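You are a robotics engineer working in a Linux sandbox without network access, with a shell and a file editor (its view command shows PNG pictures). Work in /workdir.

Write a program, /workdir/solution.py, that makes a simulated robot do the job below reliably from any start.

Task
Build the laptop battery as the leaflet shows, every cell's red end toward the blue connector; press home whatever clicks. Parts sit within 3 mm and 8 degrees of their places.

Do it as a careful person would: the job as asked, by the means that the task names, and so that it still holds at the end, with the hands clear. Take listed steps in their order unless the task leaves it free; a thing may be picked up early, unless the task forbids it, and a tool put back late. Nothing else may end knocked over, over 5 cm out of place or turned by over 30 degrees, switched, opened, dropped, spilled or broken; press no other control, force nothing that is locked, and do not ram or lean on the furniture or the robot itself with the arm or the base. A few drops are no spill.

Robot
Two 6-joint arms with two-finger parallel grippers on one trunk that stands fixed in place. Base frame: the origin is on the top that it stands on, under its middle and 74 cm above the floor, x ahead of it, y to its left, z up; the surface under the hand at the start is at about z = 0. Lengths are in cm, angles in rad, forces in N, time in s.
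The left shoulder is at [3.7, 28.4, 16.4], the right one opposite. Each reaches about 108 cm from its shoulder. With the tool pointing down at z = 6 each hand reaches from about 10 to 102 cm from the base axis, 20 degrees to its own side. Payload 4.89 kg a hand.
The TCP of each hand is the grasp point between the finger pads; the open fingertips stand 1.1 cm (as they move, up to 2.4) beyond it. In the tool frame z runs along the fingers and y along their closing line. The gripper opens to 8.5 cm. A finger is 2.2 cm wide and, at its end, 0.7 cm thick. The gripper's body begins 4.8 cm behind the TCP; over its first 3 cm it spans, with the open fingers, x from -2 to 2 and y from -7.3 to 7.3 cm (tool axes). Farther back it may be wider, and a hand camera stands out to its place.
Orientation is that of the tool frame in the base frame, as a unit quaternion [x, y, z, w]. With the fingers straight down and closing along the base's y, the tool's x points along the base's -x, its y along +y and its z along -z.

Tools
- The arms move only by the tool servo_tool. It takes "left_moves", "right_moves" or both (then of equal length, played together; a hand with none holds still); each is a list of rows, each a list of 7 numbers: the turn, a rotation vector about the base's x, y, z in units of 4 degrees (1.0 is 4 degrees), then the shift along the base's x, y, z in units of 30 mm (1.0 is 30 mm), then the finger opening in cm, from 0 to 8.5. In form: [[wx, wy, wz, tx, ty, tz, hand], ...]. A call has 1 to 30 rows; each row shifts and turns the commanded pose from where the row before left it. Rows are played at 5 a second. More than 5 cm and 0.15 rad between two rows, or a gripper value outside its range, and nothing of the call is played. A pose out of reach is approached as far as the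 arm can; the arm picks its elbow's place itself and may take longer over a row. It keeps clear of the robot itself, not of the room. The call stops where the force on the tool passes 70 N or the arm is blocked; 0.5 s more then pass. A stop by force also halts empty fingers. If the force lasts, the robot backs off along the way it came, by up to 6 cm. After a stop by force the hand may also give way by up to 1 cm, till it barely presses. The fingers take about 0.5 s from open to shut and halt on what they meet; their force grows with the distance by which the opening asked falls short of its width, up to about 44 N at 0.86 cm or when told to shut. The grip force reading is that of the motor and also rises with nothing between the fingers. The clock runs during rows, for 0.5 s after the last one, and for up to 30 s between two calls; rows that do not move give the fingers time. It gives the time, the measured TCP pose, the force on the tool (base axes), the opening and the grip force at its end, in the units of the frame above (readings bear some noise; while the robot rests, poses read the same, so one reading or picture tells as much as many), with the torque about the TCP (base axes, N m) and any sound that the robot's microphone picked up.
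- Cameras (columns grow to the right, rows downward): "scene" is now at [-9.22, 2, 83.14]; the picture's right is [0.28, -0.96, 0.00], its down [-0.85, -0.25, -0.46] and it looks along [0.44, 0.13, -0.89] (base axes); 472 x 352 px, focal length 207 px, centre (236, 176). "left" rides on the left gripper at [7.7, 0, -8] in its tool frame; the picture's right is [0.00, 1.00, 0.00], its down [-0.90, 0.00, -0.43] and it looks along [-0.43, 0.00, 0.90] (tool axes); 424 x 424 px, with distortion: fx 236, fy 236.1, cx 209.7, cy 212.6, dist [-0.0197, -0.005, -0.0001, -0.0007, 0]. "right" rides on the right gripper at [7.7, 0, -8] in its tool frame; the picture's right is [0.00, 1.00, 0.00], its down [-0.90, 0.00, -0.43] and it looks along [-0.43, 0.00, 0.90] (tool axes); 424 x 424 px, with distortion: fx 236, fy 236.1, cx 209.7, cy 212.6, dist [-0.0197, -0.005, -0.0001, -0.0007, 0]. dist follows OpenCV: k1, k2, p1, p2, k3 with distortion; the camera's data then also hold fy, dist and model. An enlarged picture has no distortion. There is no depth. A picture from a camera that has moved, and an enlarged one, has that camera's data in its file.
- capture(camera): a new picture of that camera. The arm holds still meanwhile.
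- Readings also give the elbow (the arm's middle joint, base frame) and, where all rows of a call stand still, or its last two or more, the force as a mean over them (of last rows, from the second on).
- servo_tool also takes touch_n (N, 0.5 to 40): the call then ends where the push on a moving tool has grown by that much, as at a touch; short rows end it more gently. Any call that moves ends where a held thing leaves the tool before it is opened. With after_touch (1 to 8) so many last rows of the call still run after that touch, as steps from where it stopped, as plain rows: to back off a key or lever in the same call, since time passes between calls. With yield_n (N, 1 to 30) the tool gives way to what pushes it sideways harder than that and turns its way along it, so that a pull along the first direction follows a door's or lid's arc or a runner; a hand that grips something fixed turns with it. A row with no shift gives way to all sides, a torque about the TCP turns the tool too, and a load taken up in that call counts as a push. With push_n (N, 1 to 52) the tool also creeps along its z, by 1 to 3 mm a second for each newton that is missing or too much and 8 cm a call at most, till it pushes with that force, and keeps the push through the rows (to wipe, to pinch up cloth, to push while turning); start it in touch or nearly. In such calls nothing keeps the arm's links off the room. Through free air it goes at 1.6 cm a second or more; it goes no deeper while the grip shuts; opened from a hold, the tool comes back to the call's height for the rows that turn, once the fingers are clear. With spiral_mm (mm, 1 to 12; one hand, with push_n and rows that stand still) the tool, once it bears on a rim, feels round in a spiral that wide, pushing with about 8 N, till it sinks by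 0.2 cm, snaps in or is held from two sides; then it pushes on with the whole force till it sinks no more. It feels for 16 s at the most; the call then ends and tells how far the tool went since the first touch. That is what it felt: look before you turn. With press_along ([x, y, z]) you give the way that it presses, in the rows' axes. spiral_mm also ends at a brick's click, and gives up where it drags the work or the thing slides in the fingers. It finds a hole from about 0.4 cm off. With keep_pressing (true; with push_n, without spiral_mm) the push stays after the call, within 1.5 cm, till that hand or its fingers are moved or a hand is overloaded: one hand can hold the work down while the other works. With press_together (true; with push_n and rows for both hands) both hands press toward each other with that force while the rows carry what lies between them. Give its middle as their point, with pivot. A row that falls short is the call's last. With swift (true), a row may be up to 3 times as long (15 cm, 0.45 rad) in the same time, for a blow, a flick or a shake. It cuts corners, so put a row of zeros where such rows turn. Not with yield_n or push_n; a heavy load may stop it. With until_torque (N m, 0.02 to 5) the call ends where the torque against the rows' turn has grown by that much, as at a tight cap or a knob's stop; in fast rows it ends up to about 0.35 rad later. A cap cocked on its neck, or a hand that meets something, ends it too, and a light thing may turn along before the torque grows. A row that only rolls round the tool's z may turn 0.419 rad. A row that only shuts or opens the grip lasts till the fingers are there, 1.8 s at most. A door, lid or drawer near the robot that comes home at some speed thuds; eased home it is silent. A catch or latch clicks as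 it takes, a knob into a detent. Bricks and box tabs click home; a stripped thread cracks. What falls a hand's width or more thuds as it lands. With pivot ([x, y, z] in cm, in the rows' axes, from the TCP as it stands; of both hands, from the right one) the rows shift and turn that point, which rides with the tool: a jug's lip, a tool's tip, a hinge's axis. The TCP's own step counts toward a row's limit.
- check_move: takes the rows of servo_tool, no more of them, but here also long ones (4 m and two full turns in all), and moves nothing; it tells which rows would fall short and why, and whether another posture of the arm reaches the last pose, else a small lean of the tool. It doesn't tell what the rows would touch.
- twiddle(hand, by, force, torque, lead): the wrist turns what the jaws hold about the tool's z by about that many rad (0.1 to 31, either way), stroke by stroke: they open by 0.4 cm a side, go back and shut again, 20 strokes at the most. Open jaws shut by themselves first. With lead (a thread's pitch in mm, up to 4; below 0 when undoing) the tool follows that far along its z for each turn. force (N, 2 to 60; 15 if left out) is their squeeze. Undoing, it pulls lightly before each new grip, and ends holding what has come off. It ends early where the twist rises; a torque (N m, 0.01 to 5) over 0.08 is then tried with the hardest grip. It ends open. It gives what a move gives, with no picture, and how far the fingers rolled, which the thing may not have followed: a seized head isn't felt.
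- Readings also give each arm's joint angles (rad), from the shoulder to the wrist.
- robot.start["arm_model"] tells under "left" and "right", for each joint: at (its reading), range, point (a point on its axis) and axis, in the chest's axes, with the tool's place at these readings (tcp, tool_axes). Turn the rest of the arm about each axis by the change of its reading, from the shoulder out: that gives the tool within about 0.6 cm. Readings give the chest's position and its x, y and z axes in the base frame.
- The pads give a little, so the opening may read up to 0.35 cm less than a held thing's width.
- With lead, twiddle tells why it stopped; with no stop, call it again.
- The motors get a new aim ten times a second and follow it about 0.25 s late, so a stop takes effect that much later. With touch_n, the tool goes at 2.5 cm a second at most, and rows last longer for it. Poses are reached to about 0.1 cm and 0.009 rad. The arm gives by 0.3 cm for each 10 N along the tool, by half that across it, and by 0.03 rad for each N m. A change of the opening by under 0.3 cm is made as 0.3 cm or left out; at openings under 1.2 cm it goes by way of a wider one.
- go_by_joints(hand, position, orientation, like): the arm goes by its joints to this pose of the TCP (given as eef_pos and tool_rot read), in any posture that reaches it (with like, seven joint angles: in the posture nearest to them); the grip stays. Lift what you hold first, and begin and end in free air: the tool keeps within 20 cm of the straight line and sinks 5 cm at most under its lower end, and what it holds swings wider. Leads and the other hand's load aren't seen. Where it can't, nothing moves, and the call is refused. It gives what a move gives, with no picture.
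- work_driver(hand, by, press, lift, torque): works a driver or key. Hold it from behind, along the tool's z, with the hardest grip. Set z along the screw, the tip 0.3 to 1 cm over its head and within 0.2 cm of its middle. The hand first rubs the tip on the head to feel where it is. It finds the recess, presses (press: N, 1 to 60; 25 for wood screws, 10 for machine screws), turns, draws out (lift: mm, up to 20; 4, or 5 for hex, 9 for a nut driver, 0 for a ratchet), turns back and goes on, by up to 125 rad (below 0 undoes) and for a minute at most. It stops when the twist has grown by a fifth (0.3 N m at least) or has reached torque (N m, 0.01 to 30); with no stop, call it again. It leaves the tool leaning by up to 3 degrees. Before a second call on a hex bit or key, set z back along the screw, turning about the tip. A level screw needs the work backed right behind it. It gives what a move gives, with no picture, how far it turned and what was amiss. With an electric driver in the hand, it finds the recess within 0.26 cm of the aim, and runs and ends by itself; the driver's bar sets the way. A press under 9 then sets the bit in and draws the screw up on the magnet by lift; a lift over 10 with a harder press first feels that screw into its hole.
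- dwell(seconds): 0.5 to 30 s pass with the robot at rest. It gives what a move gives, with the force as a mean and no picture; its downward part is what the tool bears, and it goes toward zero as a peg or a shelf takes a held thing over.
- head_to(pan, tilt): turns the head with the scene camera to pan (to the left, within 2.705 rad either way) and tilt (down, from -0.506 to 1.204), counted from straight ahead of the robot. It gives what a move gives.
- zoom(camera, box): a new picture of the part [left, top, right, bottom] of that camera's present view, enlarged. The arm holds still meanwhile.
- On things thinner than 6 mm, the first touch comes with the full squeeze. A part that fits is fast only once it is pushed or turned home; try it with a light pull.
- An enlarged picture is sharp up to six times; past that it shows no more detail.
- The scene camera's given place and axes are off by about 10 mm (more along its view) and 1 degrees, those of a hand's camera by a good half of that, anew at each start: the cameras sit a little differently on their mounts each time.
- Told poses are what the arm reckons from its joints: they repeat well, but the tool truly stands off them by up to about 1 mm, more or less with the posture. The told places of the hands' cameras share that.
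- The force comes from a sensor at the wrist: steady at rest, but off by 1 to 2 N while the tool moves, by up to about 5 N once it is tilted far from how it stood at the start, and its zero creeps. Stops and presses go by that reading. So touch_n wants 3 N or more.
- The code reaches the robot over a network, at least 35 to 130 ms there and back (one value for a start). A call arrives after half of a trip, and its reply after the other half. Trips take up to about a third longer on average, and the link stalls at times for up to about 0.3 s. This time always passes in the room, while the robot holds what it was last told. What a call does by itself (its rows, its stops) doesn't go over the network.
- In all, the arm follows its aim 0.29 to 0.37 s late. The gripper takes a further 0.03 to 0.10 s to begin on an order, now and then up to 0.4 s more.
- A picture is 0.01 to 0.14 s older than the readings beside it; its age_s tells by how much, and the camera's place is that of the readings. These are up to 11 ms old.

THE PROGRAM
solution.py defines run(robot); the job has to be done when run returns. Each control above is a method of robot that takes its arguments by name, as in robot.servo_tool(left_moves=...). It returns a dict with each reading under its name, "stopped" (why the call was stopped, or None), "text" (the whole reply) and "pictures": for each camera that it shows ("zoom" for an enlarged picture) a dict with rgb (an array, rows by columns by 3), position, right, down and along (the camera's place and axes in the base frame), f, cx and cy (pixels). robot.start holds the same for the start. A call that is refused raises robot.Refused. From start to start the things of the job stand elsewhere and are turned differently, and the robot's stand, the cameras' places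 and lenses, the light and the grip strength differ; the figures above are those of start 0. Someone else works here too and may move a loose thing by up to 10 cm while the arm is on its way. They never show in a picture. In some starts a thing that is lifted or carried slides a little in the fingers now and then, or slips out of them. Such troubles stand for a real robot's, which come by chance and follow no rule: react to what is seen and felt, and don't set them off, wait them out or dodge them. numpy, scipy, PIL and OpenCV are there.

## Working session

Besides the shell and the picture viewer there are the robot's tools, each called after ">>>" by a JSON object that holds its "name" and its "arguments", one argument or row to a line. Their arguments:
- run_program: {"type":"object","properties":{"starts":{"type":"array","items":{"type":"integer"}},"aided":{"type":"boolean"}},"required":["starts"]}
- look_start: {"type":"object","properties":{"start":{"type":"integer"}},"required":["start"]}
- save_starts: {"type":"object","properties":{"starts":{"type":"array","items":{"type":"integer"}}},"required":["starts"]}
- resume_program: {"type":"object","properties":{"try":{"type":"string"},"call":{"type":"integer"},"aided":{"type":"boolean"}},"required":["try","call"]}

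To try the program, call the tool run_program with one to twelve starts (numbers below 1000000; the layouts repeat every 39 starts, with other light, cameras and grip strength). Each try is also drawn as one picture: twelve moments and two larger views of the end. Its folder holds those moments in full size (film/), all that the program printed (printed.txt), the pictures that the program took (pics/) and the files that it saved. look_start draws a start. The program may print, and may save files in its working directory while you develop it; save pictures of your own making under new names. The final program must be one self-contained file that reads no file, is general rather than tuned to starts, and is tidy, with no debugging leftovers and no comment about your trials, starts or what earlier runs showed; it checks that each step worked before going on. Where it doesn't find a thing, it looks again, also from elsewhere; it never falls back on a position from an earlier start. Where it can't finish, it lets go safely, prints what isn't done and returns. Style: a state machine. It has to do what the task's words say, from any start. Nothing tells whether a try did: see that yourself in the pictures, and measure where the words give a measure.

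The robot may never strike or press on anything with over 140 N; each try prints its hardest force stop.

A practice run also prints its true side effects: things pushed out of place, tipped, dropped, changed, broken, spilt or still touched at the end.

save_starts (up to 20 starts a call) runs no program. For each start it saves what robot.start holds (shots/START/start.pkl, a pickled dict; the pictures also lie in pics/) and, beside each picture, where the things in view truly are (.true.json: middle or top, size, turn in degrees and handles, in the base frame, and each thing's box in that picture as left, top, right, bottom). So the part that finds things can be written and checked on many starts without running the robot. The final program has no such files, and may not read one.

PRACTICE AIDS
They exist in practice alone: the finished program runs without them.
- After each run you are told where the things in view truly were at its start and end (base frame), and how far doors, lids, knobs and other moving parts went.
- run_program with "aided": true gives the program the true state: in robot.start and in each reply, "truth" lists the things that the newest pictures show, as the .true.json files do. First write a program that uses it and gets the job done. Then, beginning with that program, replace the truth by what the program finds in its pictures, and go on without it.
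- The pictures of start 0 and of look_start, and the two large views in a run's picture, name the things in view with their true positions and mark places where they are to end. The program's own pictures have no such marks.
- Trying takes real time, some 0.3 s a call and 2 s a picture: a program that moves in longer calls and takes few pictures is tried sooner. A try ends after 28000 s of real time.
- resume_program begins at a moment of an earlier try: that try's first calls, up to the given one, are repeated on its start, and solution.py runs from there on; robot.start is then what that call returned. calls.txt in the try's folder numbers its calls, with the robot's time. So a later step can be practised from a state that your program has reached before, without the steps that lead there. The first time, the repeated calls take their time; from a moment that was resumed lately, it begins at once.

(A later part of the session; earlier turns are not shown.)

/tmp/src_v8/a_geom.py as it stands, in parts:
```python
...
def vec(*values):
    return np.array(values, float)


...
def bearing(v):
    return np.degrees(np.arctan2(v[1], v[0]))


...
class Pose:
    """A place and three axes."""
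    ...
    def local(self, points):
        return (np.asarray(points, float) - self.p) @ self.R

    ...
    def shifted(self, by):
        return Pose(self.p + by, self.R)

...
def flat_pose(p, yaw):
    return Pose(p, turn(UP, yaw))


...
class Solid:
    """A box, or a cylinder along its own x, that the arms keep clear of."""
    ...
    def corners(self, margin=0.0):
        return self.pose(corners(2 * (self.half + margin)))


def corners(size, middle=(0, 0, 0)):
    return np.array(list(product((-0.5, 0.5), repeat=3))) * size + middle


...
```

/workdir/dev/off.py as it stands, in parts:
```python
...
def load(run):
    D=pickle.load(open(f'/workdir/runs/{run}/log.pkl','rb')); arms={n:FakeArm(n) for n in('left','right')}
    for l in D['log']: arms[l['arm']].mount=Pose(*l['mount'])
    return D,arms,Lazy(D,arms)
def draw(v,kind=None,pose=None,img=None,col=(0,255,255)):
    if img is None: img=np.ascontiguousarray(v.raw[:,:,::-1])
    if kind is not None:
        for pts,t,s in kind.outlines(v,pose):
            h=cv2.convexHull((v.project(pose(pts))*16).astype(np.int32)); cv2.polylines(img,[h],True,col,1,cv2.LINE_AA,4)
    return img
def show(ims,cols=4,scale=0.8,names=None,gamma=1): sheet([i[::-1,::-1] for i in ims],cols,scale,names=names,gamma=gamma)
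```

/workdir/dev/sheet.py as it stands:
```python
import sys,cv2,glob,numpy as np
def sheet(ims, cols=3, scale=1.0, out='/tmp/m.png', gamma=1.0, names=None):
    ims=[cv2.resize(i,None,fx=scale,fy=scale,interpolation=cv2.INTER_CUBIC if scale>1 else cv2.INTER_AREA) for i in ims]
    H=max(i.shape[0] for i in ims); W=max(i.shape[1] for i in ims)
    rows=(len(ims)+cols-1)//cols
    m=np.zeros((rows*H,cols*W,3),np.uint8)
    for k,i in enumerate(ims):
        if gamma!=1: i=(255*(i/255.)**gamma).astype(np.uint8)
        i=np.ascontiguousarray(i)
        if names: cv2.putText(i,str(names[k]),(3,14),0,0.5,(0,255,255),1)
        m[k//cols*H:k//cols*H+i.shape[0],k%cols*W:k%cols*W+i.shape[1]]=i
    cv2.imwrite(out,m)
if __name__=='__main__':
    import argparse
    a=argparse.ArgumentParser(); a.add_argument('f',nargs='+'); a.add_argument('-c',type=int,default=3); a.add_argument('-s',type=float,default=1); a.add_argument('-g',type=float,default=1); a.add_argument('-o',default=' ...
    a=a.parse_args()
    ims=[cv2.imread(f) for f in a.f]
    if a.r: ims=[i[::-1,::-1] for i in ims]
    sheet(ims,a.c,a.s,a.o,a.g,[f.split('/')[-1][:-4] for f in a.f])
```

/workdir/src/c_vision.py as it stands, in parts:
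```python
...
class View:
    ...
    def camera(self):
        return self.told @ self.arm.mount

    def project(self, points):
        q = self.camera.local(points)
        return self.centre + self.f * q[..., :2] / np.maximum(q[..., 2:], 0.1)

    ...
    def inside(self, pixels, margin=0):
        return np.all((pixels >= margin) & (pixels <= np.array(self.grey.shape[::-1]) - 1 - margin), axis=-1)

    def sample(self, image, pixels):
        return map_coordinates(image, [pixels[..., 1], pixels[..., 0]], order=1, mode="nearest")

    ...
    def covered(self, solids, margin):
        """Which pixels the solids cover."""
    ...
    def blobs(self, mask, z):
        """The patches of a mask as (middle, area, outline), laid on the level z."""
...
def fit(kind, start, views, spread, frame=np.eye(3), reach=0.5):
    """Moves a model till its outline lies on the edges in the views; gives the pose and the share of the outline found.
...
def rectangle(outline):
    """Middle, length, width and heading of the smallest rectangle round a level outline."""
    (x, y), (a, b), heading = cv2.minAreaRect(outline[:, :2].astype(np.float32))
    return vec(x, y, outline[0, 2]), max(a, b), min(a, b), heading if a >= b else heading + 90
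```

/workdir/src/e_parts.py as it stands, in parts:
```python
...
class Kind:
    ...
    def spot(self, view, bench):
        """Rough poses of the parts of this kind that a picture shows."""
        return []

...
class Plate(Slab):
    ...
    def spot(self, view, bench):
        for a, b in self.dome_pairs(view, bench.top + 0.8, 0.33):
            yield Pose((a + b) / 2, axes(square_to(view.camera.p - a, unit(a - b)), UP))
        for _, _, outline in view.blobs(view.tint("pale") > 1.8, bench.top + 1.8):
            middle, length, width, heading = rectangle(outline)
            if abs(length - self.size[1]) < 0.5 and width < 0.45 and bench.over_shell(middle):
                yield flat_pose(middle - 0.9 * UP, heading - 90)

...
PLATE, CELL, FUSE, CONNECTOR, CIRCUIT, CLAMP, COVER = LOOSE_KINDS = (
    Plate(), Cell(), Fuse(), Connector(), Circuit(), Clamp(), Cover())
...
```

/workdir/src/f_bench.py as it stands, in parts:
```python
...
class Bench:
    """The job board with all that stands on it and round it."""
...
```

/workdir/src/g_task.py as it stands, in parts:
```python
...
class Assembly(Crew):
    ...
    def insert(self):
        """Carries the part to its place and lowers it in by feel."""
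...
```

View /tmp/m.png

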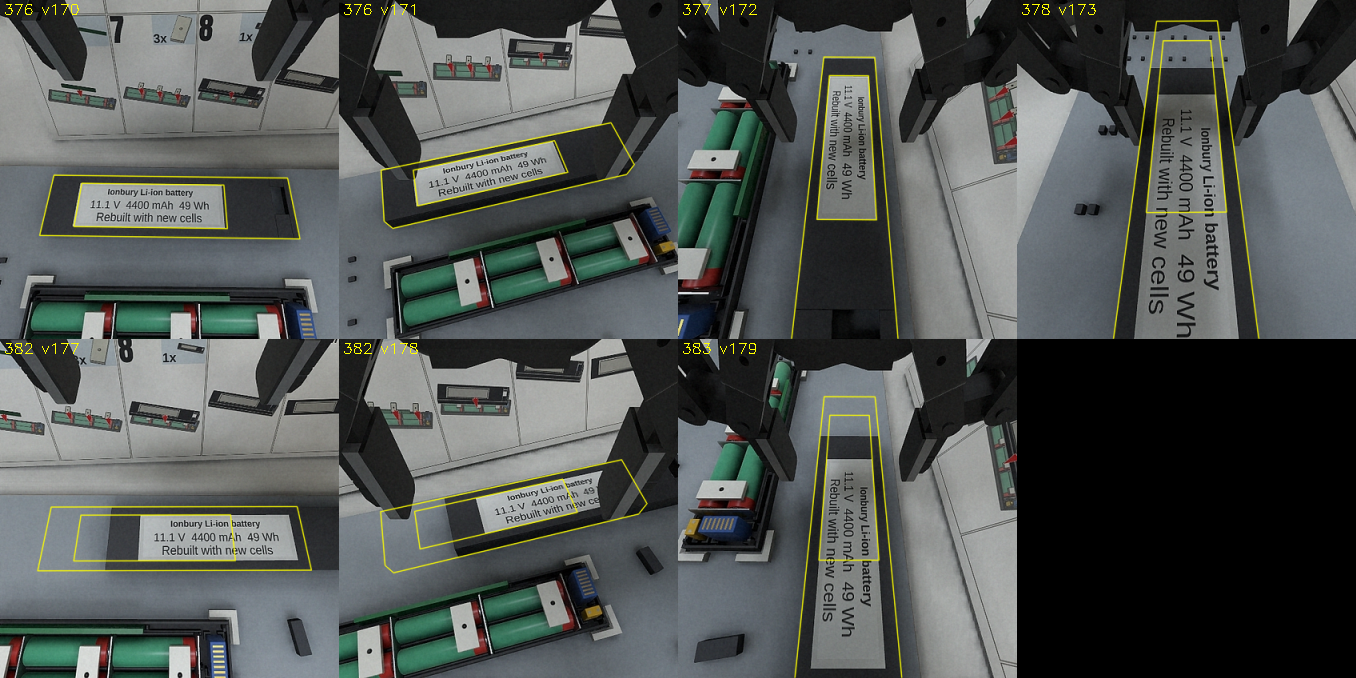

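```bash
cd /workdir && cat > /tmp/a.py <<'E'
import sys; sys.path.insert(0,'dev')
from off import *
D,arms,V=load('045_start167')
F=D['fits']
b=Bench(flat_pose(vec(29.85,10.57,1.07),-90),[])
for vi in (170,177,184,191,198,205):
    v=V[vi]
    print(vi,[(p.p,bearing(p.R[:,0])) for p in COVER.spot(v,b)])
    light = (v.value > 0.38 * np.percentile(v.value, 85)) & (v.saturation < 0.35)
    light = cv2.morphologyEx(light.astype(np.uint8), cv2.MORPH_OPEN, np.ones((2, 2))) > 0
    for _, area, outline in v.blobs(light, b.top + 1.7):
        if 20<area<100: print('   ',area,rectangle(outline))
show([draw(V[i]) for i in (184,191,198,205)],4,0.8)
E
python3 /tmp/a.py
```

```text
170 [(array([39.53, 10.74,  1.93]), np.float64(-90.1419559470965))]
    60.06868173055133 (array([39.6 , 12.58,  2.77]), 14.553744316101074, 4.148735523223877, 89.74942016601562)
    29.5008613530784 (array([58.97, -8.9 ,  2.77]), 7.266073703765869, 5.748324394226074, 163.14132690429688)
177 []
184 [(array([39.35, 11.67,  1.76]), np.float64(-90.2187458726801))]
    59.927076620229094 (array([39.4 , 13.56,  2.77]), 14.5491361618042, 4.158817768096924, 89.8133316040039)
191 []
198 []
205 []
```

View /tmp/m.png

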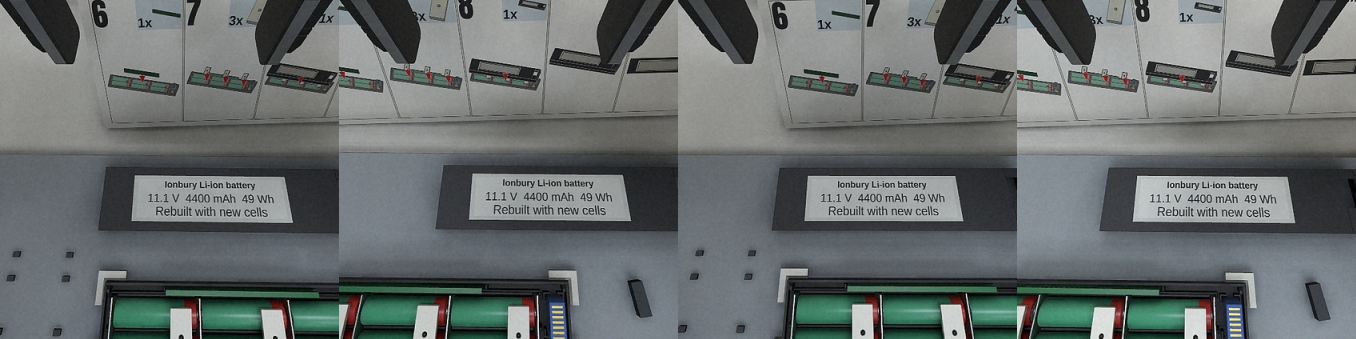

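```bash
cd /workdir && cat > /tmp/spotstat.py <<'E'
import sys; sys.path.insert(0,'dev')
from off import *
import os,collections
runs=sorted(r for r in os.listdir('runs') if r[:3] in('036','045','030','029') and os.path.exists(f'runs/{r}/log.pkl'))
LEVELS=(0.3,0.38,0.46,0.55,0.65,0.75)
tot=collections.Counter();n=0;pat=collections.Counter()
for r in runs:
    D,arms,V=load(r)
    row=[]
    for i,l in enumerate(D['log']):
        if l['tag'] not in('take_stock','search','examine'): continue
        T=[t for t in l['truth'] or [] if 'upper battery' in t['name']]
        if not T: continue
        P=flat_pose(np.array(T[0]['centre']),T[0]['yaw'])
        if abs(P.p[2]-1.85)>0.2: continue
        v=V[i]; px=v.project(P(corners(COVER.LABEL_SIZE+0.8,COVER.LABEL_MIDDLE)))
        if not v.inside(px,3).all() or v.covered([Solid(P@Pose(COVER.LABEL_MIDDLE),COVER.LABEL_SIZE+0.01)],0.3)[v.blind>0.5].any(): continue
        hit=''
        for lev in LEVELS:
            light = (v.value > lev * np.percentile(v.value, 85)) & (v.saturation < 0.35)
            light = cv2.morphologyEx(light.astype(np.uint8), cv2.MORPH_OPEN, np.ones((2, 2))) > 0
            ok=False
            for _, area, outline in v.blobs(light, 2.75):
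                if area<20 or area>100: continue
                m,le,w,h=rectangle(outline)
                ok|= abs(le - 14.5) < 1.8 and abs(w - 4.03) < 0.8 and area > 0.6 * le * w and np.linalg.norm(m-P(COVER.LABEL_MIDDLE))<1.5
            hit+='X' if ok else '.'; tot[lev]+=ok
        n+=1; pat[hit]+=1
print(n,tot); print(pat)
E
time python3 /tmp/spotstat.py
```

```text
171 Counter({0.46: np.int64(171), 0.55: np.int64(171), 0.65: np.int64(171), 0.75: np.int64(171), 0.38: np.int64(141), 0.3: 0})
Counter({'.XXXXX': 141, '..XXXX': 30})
real	0m52.789s
user	0m44.954s
sys	0m3.255s
```

```bash
cd /workdir && cat > /tmp/holdstat.py <<'E'
import sys; sys.path.insert(0,'dev')
from off import *
import os,collections
runs=sorted(r for r in os.listdir('runs') if r[:3] in('036','045') and os.path.exists(f'runs/{r}/log.pkl'))
K={k.name:k for k in (COVER,CIRCUIT,CELL)}
out=collections.defaultdict(list)
for r in runs:
    D,arms,V=load(r); seen=set(); cells=0
    for f in D['fits']:
        if f['state']=='insert' and f['kind'] in K and len(f['views'])==1 and f['views'][0] not in seen and f.get('reach')==0.15:
            seen.add(f['views'][0]); kind=K[f['kind']]
            if kind is CELL:
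                cells+=1
                if cells%3: continue
            v=V[f['views'][0]]; P=Pose(*f['start']); L=kind.size[0]
            ss=np.arange(-int(L/2),int(L/2)+1)
            res=[fit(kind,P.shifted(s*P.R[:,0]),[v],vec(0.5,0.02,0.03,0.3,1,0.3),P.R,0.6) for s in ss]
            print(r,kind.name[-5:],'taken %.2f'%f['support'],' '.join('%2d'%(100*x[1])+('*' if s==0 else '') for x,s in zip(res,ss)),'| best at %.2f'%P.local(max(res,key=lambda x:x[1])[0].p)[0],flush=True)
E
time python3 /tmp/holdstat.py | sort -k2,2 -s
```

```text
036_start118 board taken 0.64 38 39 36 37 48 67 67* 67 50 45 41 32 33 | best at -0.18
036_start121 board taken 0.68 60 59 55 57 58 68 69* 70 46 40 27 19 16 | best at -0.17
036_start123 board taken 0.52 10 12 22 23 30 57 57* 57 49 46 43 48 58 | best at 6.90
036_start126 board taken 0.48 42 37 39 37 38 48 49* 50 32 27 17 13 14 | best at -0.10
036_start127 board taken 0.62 49 47 48 48 52 61 62* 63 46 38 32 27 22 | best at -0.29
036_start132 board taken 0.53  0  0 12 43 46 51 52* 44 46 46 45 46 49 | best at 0.04
036_start59 board taken 0.62 54 52 53 53 54 64 64* 64 48 44 33 27 25 | best at -0.19
036_start60 board taken 0.63 64 62 62 60 59 57 64* 64 51 37 16  8 13 | best at -0.14
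036_start62 board taken 0.71 64 65 63 67 70 73 73* 73 54 43 24 17 16 | best at -0.13
036_start63 board taken 0.76 82 82 85 84 78 74 81* 76 62 54 27 14 16 | best at -4.00
036_start66 board taken 0.80 74 70 71 72 74 86 86* 87 58 46 31 15 16 | best at -0.10
045_start156 board taken 0.63 21 23 31 36 58 64 64* 64 49 47 46 47 49 | best at 0.20
045_start157 board taken 0.57 62 55 54 55 56 64 64* 64 39 29 18 11  9 | best at -0.17
045_start158 board taken 0.52 43 42 39 40 39 53 53* 53 25 20 16  8  9 | best at -0.19
045_start159 board taken 0.83 84 85 85 81 82 56 91* 76 66 55 19  5  0 | best at -0.33
045_start160 board taken 0.71 60 61 56 57 57 73 74* 74 42 34 19 15 13 | best at -0.14
045_start161 board taken 0.60 25 25 31 43 46 55 57* 57 49 48 45 45 47 | best at 0.26
045_start162 board taken 0.76 66 68 69 66 67 82 82* 82 50 40 28 22 19 | best at -0.23
045_start163 board taken 0.67 58 61 57 58 61 65 65* 66 44 34 24 18 14 | best at -0.20
045_start164 board taken 0.70 26 28 37 47 52 71 70* 70 62 61 60 60 61 | best at 0.14
045_start165 board taken 0.58  6  7 18 41 42 57 57* 52 55 56 56 58 59 | best at 6.02
045_start166 board taken 0.65 23 24 28 33 46 62 63* 51 54 51 52 53 54 | best at 0.26
045_start167 board taken 0.63 52 52 51 55 54 68 69* 68 45 40 32 23 26 | best at -0.21
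036_start118 cell taken 0.62 17 17 61 61* 49 14 14 | best at 0.01
036_start118 cell taken 0.51  4  7 37 37* 16 15 16 | best at 0.01
036_start121 cell taken 0.62 10 10 18 61* 61 19 18 | best at 0.05
036_start121 cell taken 0.58 14 16 57 57* 26 14 12 | best at -0.05
036_start123 cell taken 0.61 10 10 21 63* 63 18 30 | best at 0.12
036_start123 cell taken 0.64 19 22 64 64* 21 21 14 | best at 0.02
036_start126 cell taken 0.59 25 25 62 61* 24 24 11 | best at 0.06
036_start126 cell taken 0.66 20 19 64 64* 18 19 19 | best at 0.01
036_start127 cell taken 0.62 17 20 62 61* 18 18 18 | best at -0.02
036_start127 cell taken 0.51 10 10 31 32* 17 16 17 | best at -0.06
036_start132 cell taken 0.60 24 23 67 70* 27 28 16 | best at 0.12
036_start132 cell taken 0.49 14 13 37 39* 13 13 13 | best at -0.09
036_start59 cell taken 0.64 20 19 64 64* 64 19 21 | best at 0.03
036_start59 cell taken 0.42 12 11 36 36* 11  8  8 | best at -0.03
036_start60 cell taken 0.59 18 19 60 60* 60 18 16 | best at 0.08
036_start60 cell taken 0.53 14 15 52 53* 45 15 15 | best at 0.01
036_start62 cell taken 0.65 26 23 67 67* 21 23 10 | best at 0.05
036_start62 cell taken 0.61 22 19 61 63* 62 15 16 | best at 0.10
036_start63 cell taken 0.55 20 18 55 56* 20 19 10 | best at 0.04
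036_start63 cell taken 0.60 18 60 59 59* 43 11 11 | best at -0.03
036_start64 cell taken 0.62 19 19 62 62* 30 18 17 | best at -0.03
036_start66 cell taken 0.68 14 14 32 68* 26 24 22 | best at 0.04
036_start66 cell taken 0.63 16 64 63 63* 49 17 15 | best at 0.05
045_start156 cell taken 0.63 10 12 50 51* 21 25 25 | best at 0.00
045_start156 cell taken 0.57 14 12 45 47* 20 20 18 | best at -0.01
045_start157 cell taken 0.67 21 20 67 67* 25 19 19 | best at -0.03
045_start157 cell taken 0.41  8  7 31 31* 11 11 13 | best at -0.04
045_start158 cell taken 0.62 17 15 62 61* 61 20 20 | best at 0.07
045_start158 cell taken 0.65 21 17 65 65* 32 18 18 | best at 0.01
045_start159 cell taken 0.66  4  9 26 67* 67 21 25 | best at 0.06
045_start159 cell taken 0.67  5  5 26 67* 27 25 29 | best at 0.06
045_start160 cell taken 0.69 19 18 29 70* 32 21 25 | best at 0.08
045_start160 cell taken 0.56 15 14 56 56* 29 18 17 | best at -0.04
045_start161 cell taken 0.59  5 19 18 64* 64 21 20 | best at 0.11
045_start161 cell taken 0.55 17 18 54 54* 20 20 10 | best at 0.00
045_start162 cell taken 0.48 15 17 42 48* 26 19 35 | best at 0.10
045_start162 cell taken 0.46 12 10 48 41* 17 16  9 | best at 0.05
045_start163 cell taken 0.61 15 15 22 60* 23 15 19 | best at 0.04
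045_start163 cell taken 0.65 18 22 64 65* 32 18 17 | best at 0.00
045_start164 cell taken 0.67 19 20 66 66* 50 16 15 | best at 0.03
045_start164 cell taken 0.63 15 16 63 63* 50 16 16 | best at -0.03
045_start165 cell taken 0.63 21 19 58 58* 26 24  8 | best at -0.04
045_start165 cell taken 0.58 14 14 57 53* 27 19 15 | best at -0.03
045_start166 cell taken 0.59 18 14 59 59* 17 16 16 | best at -0.06
045_start166 cell taken 0.61 20 20 49 51* 22 21 31 | best at -0.02
045_start167 cell taken 0.66  9 12 27 67* 26 24 24 | best at 0.06
045_start167 cell taken 0.58 15 15 57 57* 29 19 19 | best at 0.03
036_start118 shell taken 0.80 42 41 40 44 44 48 48 49 57 57 62 90 90* 90 73 67 61 69 67 64 63 60 61 56 53 | best at -0.23
036_start121 shell taken 0.87 45 42 42 46 45 49 49 50 55 57 67 87 87* 87 87 63 59 64 63 62 62 59 58 55 56 | best at -0.05
036_start123 shell taken 0.81 39 37 38 42 41 45 47 49 56 57 61 91 91* 91 90 66 63 66 66 63 58 60 60 56 56 | best at -0.19
036_start126 shell taken 0.78 35 35 34 35 37 41 43 50 52 52 58 88 88* 88 71 67 67 67 68 67 64 62 63 58 58 | best at -0.20
036_start127 shell taken 0.83 48 46 46 47 51 53 55 56 60 61 64 90 90* 90 90 60 58 54 62 58 58 55 55 52 49 | best at -0.15
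036_start132 shell taken 0.83 45 47 43 46 44 47 52 56 59 60 72 94 94* 94 94 69 77 75 75 71 68 68 65 61 60 | best at -0.16
036_start59 shell taken 0.89 44 44 42 44 44 47 49 51 54 57 59 88 88* 88 88 62 60 67 65 63 60 60 60 56 53 | best at 0.00
036_start60 shell taken 0.79 46 46 42 47 47 48 53 52 55 60 62 87 87* 87 68 59 63 64 64 62 61 57 59 54 49 | best at -0.19
036_start62 shell taken 0.79 79 81 84 83 85 82 84 87 87 85 86 91 91* 71 67 62 54 53 48 45 41 39 34 39 36 | best at -0.18
036_start63 shell taken 0.79 39 41 39 41 43 44 46 47 56 58 60 89 89* 89 67 68 68 67 67 63 62 62 61 55 52 | best at -0.20
036_start66 shell taken 0.82 49 50 49 50 53 54 55 60 66 63 74 94 94* 94 94 66 68 68 68 64 63 62 60 56 54 | best at -0.23
045_start156 shell taken 0.82 47 48 48 51 52 53 53 62 64 62 72 93 93* 93 93 65 68 68 67 62 62 59 60 57 52 | best at -0.20
045_start157 shell taken 0.85 46 46 44 49 46 50 52 53 61 60 67 91 91* 92 92 64 69 68 67 65 63 63 63 61 57 | best at -0.10
045_start158 shell taken 0.76 35 37 35 39 38 42 44 46 52 57 57 83 82* 82 82 61 59 56 61 57 57 56 55 52 48 | best at -0.17
045_start159 shell taken 0.91 46 47 42 46 46 48 51 51 57 59 62 93 93* 93 93 61 62 66 65 62 59 61 59 55 54 | best at -0.09
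045_start160 shell taken 0.78 33 38 37 40 43 45 46 47 55 55 60 88 88* 88 71 66 68 68 67 64 64 61 61 57 54 | best at -0.21
045_start161 shell taken 0.78 35 36 35 38 40 44 43 50 55 57 60 89 89* 89 69 65 65 61 66 59 61 59 59 53 51 | best at -0.24
045_start162 shell taken 0.79 42 42 42 45 46 48 50 51 57 61 61 90 90* 90 71 67 61 63 65 65 63 60 61 55 57 | best at -0.23
045_start163 shell taken 0.83 38 40 39 41 44 45 45 46 52 58 56 88 88* 88 69 61 62 59 64 61 61 59 59 56 55 | best at -0.15
045_start164 shell taken 0.78 37 35 37 37 39 42 42 45 54 53 57 87 87* 86 70 66 61 62 66 63 62 60 60 56 51 | best at -0.21
045_start165 shell taken 0.81 46 47 44 45 48 50 51 54 60 61 61 92 92* 92 72 61 62 58 63 60 61 59 58 53 54 | best at -0.20
045_start166 shell taken 0.84 35 41 37 41 42 44 45 47 55 54 57 90 90* 90 71 65 66 64 67 65 62 60 61 56 53 | best at -0.14
045_start167 shell taken 0.50 17 26 15 13 15 21 21 26 31 33 45 45 52* 55 61 65 69 92 93 93 73 67 68 72 71 | best at 6.26
045_start167 shell taken 0.53 19 29 18 17 22 28 28 31 33 38 42 47 52* 56 65 68 73 97 97 97 90 90 90 91 90 | best at 5.70
045_start167 shell taken 0.51 30 29 14 14 19 25 25 27 32 34 40 44 50* 56 64 65 72 95 95 95 88 88 88 89 87 | best at 5.49
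045_start167 shell taken 0.55 31 21 17 18 26 28 32 34 37 40 46 52 55* 60 64 67 93 93 93 86 86 87 89 89 89 | best at 5.19
045_start167 shell taken 0.59 23 22 19 24 28 34 33 37 41 44 49 54 59* 65 69 72 95 95 87 86 86 86 86 88 86 | best at 4.22
045_start167 shell taken 0.57 24 20 20 24 28 28 30 35 38 43 48 53 57* 63 69 71 95 96 96 86 86 86 86 86 86 | best at 4.23
real	0m20.618s
user	0m20.192s
sys	0m0.531s
```

```bash
cd /workdir && grep -n "standing\|straighten\|^\[examine" runs/045_start166/trace.txt | cut -c1-170; cat > /tmp/a.py <<'E'
import sys; sys.path.insert(0,'dev')
from off import *
D,arms,V=load('045_start166')
last=None
for i,l in enumerate(D['log']):
    T=[(t['centre'],t['tilt']) for t in l['truth'] or [] if 'contact plate' in t['name'] and abs(t['centre'][1]-14.9)<1 and abs(t['centre'][0]-29.6)<1]
    if T and T!=last: print(i,l['tag'],T); last=T
E
python3 /tmp/a.py; grep -h "HOLD per shell" runs/0[234]*/trace.txt | awk '{print $7,$8,$9,$10}' | tr -d '[]' | sort -n | tr '\n' ';'
```

```text
19:[examine] t=86 call=80 contact plate [-11.18  -0.25]
37:[examine] t=160 call=131 contact plate [-4.32 -0.25]
54:[examine] t=212 call=168 contact plate [ 2.54 -0.25]
71:[examine] t=261 call=203 contact plate [ 9.4  -0.25]
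89:   standing act plate v[60] #110 sup 0.69 [29.59 21.7   2.12] y-90.3 t2.0 R2[ 0.04 -0.    1.  ] T[29.6, 21.7, 2.1] y-90 t0
91:   standing act plate v[61] #119 sup 0.79 [29.62 14.91  2.13] y-90.1 t1.6 R2[ 0.03 -0.    1.  ] T[29.6, 14.8, 2.1] y-90 t0
93:   standing act plate v[62] #128 sup 0.80 [29.57  8.03  2.09] y-90.1 t1.0 R2[-0.02  0.    1.  ] T[29.5, 7.9, 2.1] y-90 t0
95:   standing act plate v[63] #137 sup 0.80 [29.61  1.33  2.12] y-90.1 t2.8 R2[-0.05 -0.    1.  ] T[29.6, 1.2, 2.1] y-90 t0
96:[examine] t=323 call=258 cell [-7.75  0.85]
112:[examine] t=370 call=292 cell [-0.89  0.85]
129:[examine] t=416 call=325 cell [5.97 0.85]
146:[examine] t=468 call=361 cell [-7.75 -1.35]
159:[examine] t=514 call=400 cell [-7.75 -1.35]
175:[examine] t=557 call=432 cell [-0.89 -1.35]
192:[examine] t=603 call=468 cell [ 5.97 -1.35]
211:   standing act plate v[104] #203 sup 0.86 [29.63  1.19  2.12] y-88.7 t1.2 R2[ 0.02 -0.    1.  ] T[29.6, 1.1, 2.1] y-89 t0
212:[examine] t=674 call=524 thermal fuse [10.88 -1.59]
223:[examine] t=708 call=549 thermal fuse [10.88 -1.59]
234:[examine] t=741 call=574 thermal fuse [10.88 -1.59]
253:[examine] t=793 call=615 connector [10.88  0.64]
265:[examine] t=842 call=652 connector [10.88  0.64]
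286:   standing act plate v[134] #284 sup 0.81 [29.69 15.27  2.13] y-89.1 t20.0 R2[-0.34 -0.    0.94] T[29.6, 14.9, 2.1] y-89 t0
288:[straighten] t=904 call=703 
293:   standing act plate v[137] #294 sup 0.79 [29.7  14.99  2.14] y-89.9 t9.7 R2[ 0.17 -0.    0.99] T[29.7, 14.8, 2.1] y-90 t12
295:[straighten] t=933 call=723 
300:   standing act plate v[140] #304 sup 0.81 [29.65 14.89  2.11] y-89.7 t3.1 R2[-0.05 -0.    1.  ] T[29.6, 14.7, 2.1] y-90 t1
302:   standing act plate v[141] #313 sup 0.76 [29.64  7.97  2.09] y-89.8 t3.3 R2[-0.06 -0.    1.  ] T[29.6, 7.8, 2.1] y-90 t0
303:[examine] t=961 call=745 protection board [-0.89  2.37]
322:[examine] t=1011 call=785 cell clamp [-5.78 -0.25]
341:[examine] t=1057 call=820 cell clamp [ 1.08 -0.25]
361:[examine] t=1109 call=864 cell clamp [ 7.95 -0.25]
383:   standing act plate v[167] #388 sup 0.66 [29.7  21.97  2.13] y-90.2 t0.2 R2[-0. -0.  1.] T[29.7, 21.8, 2.1] y-90 t0
385:   standing act plate v[168] #397 sup 0.84 [29.68  1.25  2.11] y-89.6 t0.7 R2[ 0.01 -0.    1.  ] T[29.7, 1.2, 2.1] y-90 t0
386:[examine] t=1168 call=921 upper shell [0. 0.]
398:[examine] t=1194 call=940 upper shell [0. 0.]
409:[examine] t=1226 call=964 upper shell [0. 0.]
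40 insert [([29.6, 14.8, 4.5], 0)]
41 check [([29.6, 14.8, 2.1], 0)]
133 inspect [([29.6, 14.9, 2.1], 0)]
135 inspect [([29.7, 14.8, 2.1], 12)]
138 inspect [([29.6, 14.7, 2.1], 1)]
145 insert [([29.6, 14.7, 2.1], 0)]
153 examine [([29.6, 14.8, 2.1], 0)]
160 examine [([29.7, 15.0, 2.1], 8)]
-0.15 -0. 0.15 tilt;-0.12 0. 0.07 tilt;-0.08 0.15 -0.01 tilt;-0.07 0.02 0.08 tilt;-0.04 -0.09 0.07 tilt;-0.03 -0.02 0.09 tilt;-0.03 -0.03 0.14 tilt;-0.03 -0.05 0. ;-0.02 -0.01 -0.03 tilt;-0.02 0.02 0.05 tilt;-0.01 -0.02 0.42 tilt;-0.01 -0.1 0.09 tilt; 0. -0.05 0.05;-0. 0.03 0.06 tilt;-0. 0.03 0.11 tilt;0. 0.04 0.1 ; 0.01 -0. 0.04; 0.01 -0.01 -0.07; 0.01 -0.01 0.03;0.02 0.02 0.11 tilt; 0.03 -0. 0.11; 0.04 -0.06 0.04; 0.04 -0.13 0.05;0.04 0.01 0.04 tilt; 0.05 -0.04 0.11; 0.05 -0.05 0.; 0.05 -0.1 0.05; 0.05 -0.1 0.1;0.05 0. 0.08 tilt;0.05 0.02 0.09 tilt; 0.07 -0.07 0.01;0.07 0.03 0.09 tilt; 0.08 -0.05 0.15;0.08 0. 0.12 tilt;0.08 0.01 0.1 ;0.08 0.12 0.08 tilt; 0.09 -0.07 0.07; 0.1 -0.06 0.01; 0.1 -0.13 0.07;0.1 0.03 0. ;0.1 0.03 0.11 tilt;0.1 0.07 0.09 tilt; 0.11 -0.01 0.04; 0.11 -0.02 0.08;0.11 0. 0.04 tilt;0.11 0.07 0.04 tilt;0.11 0.08 0.09 tilt; 0.12 -0.01 0.08;0.12 0.01 0.08 tilt;0.12 0.03 0.11 tilt;0.12 0.03 0.16 tilt; 0.13 -0.06 0.11; 0.14 -0.08 0.14;0.14 0. 0.05 tilt; 0.15 -0.03 0.07; 0.16 -0.02 0.09; 0.16 -0.09 0.09; 0.17 -0.02 0.05; 0.17 -0.04 0.05;0.17 0.06 0. ; 0.18 -0.05 0.08; 0.18 -0.05 0.13;0.19 0. 0.12 tilt;0.19 0.03 0.07 tilt;0.2 0.02 0.01 tilt;0.2 0.03 0.03 tilt; 0.21 -0.02 0.08;0.21 0.02 0.07 tilt;0.23 0.05 0.13 tilt; 0.25 0. -0.01; 0.28 -0.02 0.05;0.55 0.03 0.02 tilt; 4.46 -0.02 0.07;4.46 0.03 0.09 tilt; 5.31 -0.01 0.15;5.65 0.13 0.04 tilt;5.84 0. 0.01 tilt; 6.45 -0.06 -0.01;
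```

```bash
cd /workdir && sed -n 322,384p runs/045_start166/trace.txt | cut -c1-190; cat > /tmp/a.py <<'E'
import sys; sys.path.insert(0,'dev')
from off import *
import os
runs=sorted(r for r in os.listdir('runs') if r[:3] in('036','045') and os.path.exists(f'runs/{r}/log.pkl'))
R=[]
for r in runs:
    D,arms,V=load(r)
    f=next((f for f in D['fits'] if f['kind']=='upper shell' and f['state']=='examine' and len(f['views'])==2 and f['support']>0.6),None)
    if not f: continue
    P=Pose(*f['pose']); v=V[f['views'][0]]
    # edge positions along x on the top plane
    xs=np.arange(-1400,1401)/100; row=[]
    def edge(c,prof,xs):
        g=np.abs(np.gradient(prof)); m=np.abs(xs-c)<0.6; w=np.maximum(g*m-0.4*(g*m).max(),0); return (w*xs).sum()/w.sum()
    prof=v.sample(v.value,v.project(P([[(x,y,0.85) for x in xs] for y in(-1.8,-1.7,1.7,1.8)]))).mean(axis=0)
    row=[edge(c,prof,xs) for c in(-12.09,-9.05,5.45,12.09)]
    ys=np.arange(-400,401)/100
    prof=v.sample(v.value,v.project(P([[(x,y,0.85) for y in ys] for x in(-8.7,-8.5,4.6,4.8)]))).mean(axis=0)
    row+=[edge(c,prof,ys) for c in(-2.8,-2.0,2.0,2.8)]
    print(r,np.array(row),'cam',P.local(v.camera.p),'z',P.p[2].round(2)); R.append(row)
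print(np.median(R,axis=0))
E
python3 /tmp/a.py
```

```text
[examine] t=1011 call=785 cell clamp [-5.78 -0.25]
   recognise ell clamp v[149, 150] #341 sup 0.99 [31.5  -7.4   2.01] y-82.0 t0.0 R2[-0. -0.  1.] T[31.5, -7.5, 2.0] y-82 t0
   take_in v149 {'clamp': -1}
   plan right fit cost 0.0 open 2.70 roll -27 z[-0. -0. -1.] 1.1s
[pick] t=1016 call=792 
   #342 ell clamp v[151] sup 0.92 [31.55 -7.38  2.  ] y-82.1 t0.0 d[ 0.05  0.01 -0.  ] w[-0.   0.  -0.1] T[31.5, -7.5, 2.0] y-82 t0
   take w 1.60 (1.60) F [-0.5  0.   0.2]
[insert] t=1026 call=799 
   #343 ell clamp v[152] sup 0.82 [29.63 16.34  5.11] y-89.7 t1.0 d[-0.02 -0.   -0.01] w[-0.  1.  0.] T[29.6, 16.2, 5.1] y-90 t2
   #344 ell clamp v[152] sup 0.82 [29.61 16.34  5.13] y-89.7 t1.6 d[ 0.   -0.   -0.03] w[-0.   1.6  0. ] T[29.6, 16.2, 5.1] y-90 t2
   HOLD ell clamp truth-expected (tool axes) [ 0.02 -0.15  0.01] tilt 2; taken [ 0.   -0.01  0.01]
   feel (8,) touch left [ 0.03 -0.    0.54] F [-0.5 -0.9  1.6] w 1.6  in shell [0.01 0.03 0.12]
[press] t=1041 call=808 
   feel (5,) touch left [-0.    0.03  0.79] F [ 0.  -0.4  1.6] w 0.0 
   !! heard: snap t=1050.8 [29.62 16.41  5.71]
   push snaps 1 F [-3.4 -6.4 29.6] dz -0.19
   feel (5,) touch left [ 0.04 -0.03  0.67] F [ 0.4 -0.3  1.1] w 0.0 
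   heights [-0.03] snapped True
[check] t=1057 call=820 
[examine] t=1057 call=820 cell clamp [ 1.08 -0.25]
   shell v153 [29.9  10.65  1.01] y-90.29 d[-0.08  0.07] [29.9, 10.5, 2.2]
   recognise ell clamp v[155, 156] #358 sup 0.96 [ 31.51 -12.59   2.01] y-99.9 t0.0 R2[-0. -0.  1.] T[31.5, -12.7, 2.0] y-100 t0
   take_in v155 {'clamp': -1}
   plan right fit cost 0.0 open 2.70 roll -38 z[-0.  0. -1.] 1.0s
[pick] t=1065 call=833 
   #359 ell clamp v[157] sup 0.91 [ 31.5  -12.59   2.01] y-100.0 t0.0 d[-0.01  0.   -0.  ] w[ 0.   0.  -0.1] T[31.5, -12.7, 2.0] y-100 t0
   take w 1.60 (1.60) F [ 0.  -0.1  0. ]
[insert] t=1076 call=840 
   #360 ell clamp v[158] sup 0.79 [29.62  9.52  5.1 ] y-90.4 t1.5 d[-0.02 -0.   -0.01] w[0.  1.2 0. ] T[29.6, 9.4, 5.1] y-90 t2
   #361 ell clamp v[158] sup 0.79 [29.61  9.52  5.12] y-90.4 t2.2 d[-0.    0.   -0.03] w[0. 2. 0.] T[29.6, 9.4, 5.1] y-90 t2
   HOLD ell clamp truth-expected (tool axes) [-0.02 -0.12  0.04] tilt 2; taken [-0.02  0.    0.04]
   feel (8,) touch left [0.02 0.04 0.52] F [-0.7 -1.   1.3] w 1.6  in shell [-0.03  0.02  0.1 ]
[press] t=1091 call=851 
   feel (5,) touch left [0.04 0.   0.74] F [-0.6 -0.6  1. ] w 0.0 
   !! heard: snap t=1102.6 [29.65  9.56  5.66]
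   push snaps 1 F [ -7.2 -10.4  39.6] dz -0.19
   feel (5,) touch left [-0.05 -0.06  0.63] F [-0.1 -0.4  0. ] w 0.0 
   heights [-0.07] snapped True
[check] t=1109 call=864 
[examine] t=1109 call=864 cell clamp [ 7.95 -0.25]
   shell v159 [29.92 10.74  1.01] y-90.11 d[-0.09  0.02] [29.9, 10.6, 2.2]
   recognise ell clamp v[161, 162] #375 sup 0.98 [ 31.54 -17.76   1.98] y-86.0 t0.0 R2[-0.  0.  1.] T[31.5, -17.9, 2.0] y-86 t0
   take_in v161 {'clamp': -1}
   plan right fit cost 0.0 open 2.70 roll -17 z[ 0.  0. -1.] 0.8s
[pick] t=1118 call=877 
   #376 ell clamp v[163] sup 0.92 [ 31.53 -17.78   1.98] y-86.1 t0.0 d[-0.01 -0.01 -0.  ] w[-0.   0.  -0.1] T[31.5, -17.9, 2.0] y-86 t0
   take w 1.60 (1.60) F [-0.2  0.1  0.1]
[insert] t=1128 call=884 
   #377 ell clamp v[164] sup 0.80 [29.62  2.89  5.16] y-89.9 t1.2 d[-0.02 -0.01 -0.01] w[0.  1.2 0. ] T[29.6, 2.8, 5.2] y-90 t0
   #378 ell clamp v[164] sup 0.81 [29.6   2.89  5.19] y-89.9 t2.0 d[ 0.   -0.   -0.04] w[-0.   1.9  0. ] T[29.6, 2.8, 5.2] y-90 t0
   HOLD ell clamp truth-expected (tool axes) [ 0.   -0.03 -0.06] tilt 0; taken [-0.    0.06 -0.01]
   feel (8,) touch left [0.01 0.   0.51] F [-0.4 -0.9  1. ] w 1.6  in shell [-0.02  0.01  0.09]
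[press] t=1142 call=894 
   feel (5,) touch left [0.02 0.02 0.8 ] F [ 0.1 -1.1  0.9] w 0.0 
   !! heard: snap t=1152.6 [29.66  2.8   5.73]
   push snaps 1 F [-7.6 -9.9 34.6] dz -0.18
   feel (5,) touch left [-0.02 -0.02  0.67] F [-0.5 -0.1  0.1] w 0.0 
   heights [-0.03] snapped True
[check] t=1159 call=906 
[inspect] t=1159 call=906 
   shell v165 [29.93 10.73  1.01] y-90.04 d[0.01 0.01] [29.9, 10.6, 2.2]
   standing act plate v[167] #388 sup 0.66 [29.7  21.97  2.13] y-90.2 t0.2 R2[-0. -0.  1.] T[29.7, 21.8, 2.1] y-90 t0
[inspect] t=1166 call=918 
036_start118 [-12.07  -9.2    5.23  12.08  -2.81  -2.01   2.01   2.8 ] cam [ 0.24 -2.66 24.91] z 1.84
036_start121 [-11.91  -9.06   5.37  12.11  -2.8   -2.01   2.02   2.78] cam [ 0.69 -2.18 23.9 ] z 1.98
036_start123 [-12.02  -9.16   5.3   12.1   -2.8   -2.01   2.02   2.8 ] cam [ 0.41 -2.39 24.04] z 1.89
036_start126 [-11.98  -9.11   5.3   12.12  -2.8   -2.01   2.     2.86] cam [-0.28 -2.35 24.82] z 1.85
036_start127 [-12.26  -9.07   5.43  12.34  -2.76  -2.53   2.02   2.93] cam [-17.97  -4.56  19.31] z 1.83
036_start132 [-12.    -9.16   5.26  12.1   -2.79  -2.01   2.01   2.8 ] cam [-0.93 -1.43 23.29] z 1.88
036_start59 [-11.88  -9.04   5.43  12.23  -2.81  -2.03   2.03   2.82] cam [-0.11 -1.98 24.05] z 1.84
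036_start60 [-12.35  -8.7    5.11  11.89  -3.17  -2.1    1.59    nan] cam [-18.07  -8.07  18.18] z 1.83
036_start62 [-12.06  -9.19   5.25  12.09  -2.85  -2.01   2.01   2.81] cam [-0.94  1.82 24.34] z 1.85
036_start63 [-12.12  -9.06   5.1   12.2   -2.71  -1.87   2.13   2.25] cam [-13.82  -5.04  18.58] z 2.23
036_start66 [-12.04  -9.17   5.26  12.11  -2.8   -2.01   2.01   2.81] cam [-0.33 -2.13 23.39] z 1.85
045_start156 [-12.34  -9.05   5.2   12.09  -3.21  -1.94   1.63    nan] cam [-18.22  -8.28  18.69] z 1.87
045_start157 [-11.91  -9.05   5.39  12.23  -2.81  -2.02   2.02   2.82] cam [ 0.82 -2.13 23.92] z 1.81
045_start158 [-12.06  -9.18   5.35  12.1   -2.81  -2.05   2.02   2.8 ] cam [ 0.4  -2.5  24.53] z 1.8
045_start159 [-11.91  -9.04   5.4   12.22  -2.8   -2.01   2.02   2.82] cam [ 0.84 -2.54 24.  ] z 1.82
045_start160 [-12.06  -9.18   5.25  12.11  -2.81  -2.01   2.02   2.81] cam [-0.03 -2.57 24.63] z 1.85
045_start161 [-12.03  -9.18   5.27  12.08  -2.83  -2.02   2.02   2.8 ] cam [-0.38 -2.75 24.76] z 1.82
045_start162 [-11.97  -9.11   5.3   12.14  -2.81  -2.01   2.02   2.79] cam [ 0.31 -2.74 24.46] z 1.88
045_start163 [-12.37  -9.05   5.45  12.09  -3.23  -2.18   1.47    nan] cam [-18.56  -8.23  18.77] z 1.8
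045_start164 [-12.07  -9.2    5.25  12.1   -2.82  -2.02   2.02   2.8 ] cam [-0.22 -2.87 24.93] z 1.82
045_start165 [-12.02  -9.16   5.26  12.1   -2.8   -2.02   2.01   2.79] cam [-0.68 -2.52 24.63] z 1.85
045_start166 [-12.07  -9.21   5.25  12.09  -2.83  -2.01   2.01   2.8 ] cam [-0.57 -3.07 25.05] z 1.84
045_start167 [-12.06  -9.18   5.25  12.14  -2.81  -2.     2.02   2.83] cam [ 0.36 -2.64 24.79] z 1.83
[-12.06  -9.16   5.26  12.1   -2.81  -2.01   2.02    nan]/tmp/a.py:14: RuntimeWarning: invalid value encountered in scalar divide
  g=np.abs(np.gradient(prof)); m=np.abs(xs-c)<0.6; w=np.maximum(g*m-0.4*(g*m).max(),0); return (w*xs).sum()/w.sum()
```

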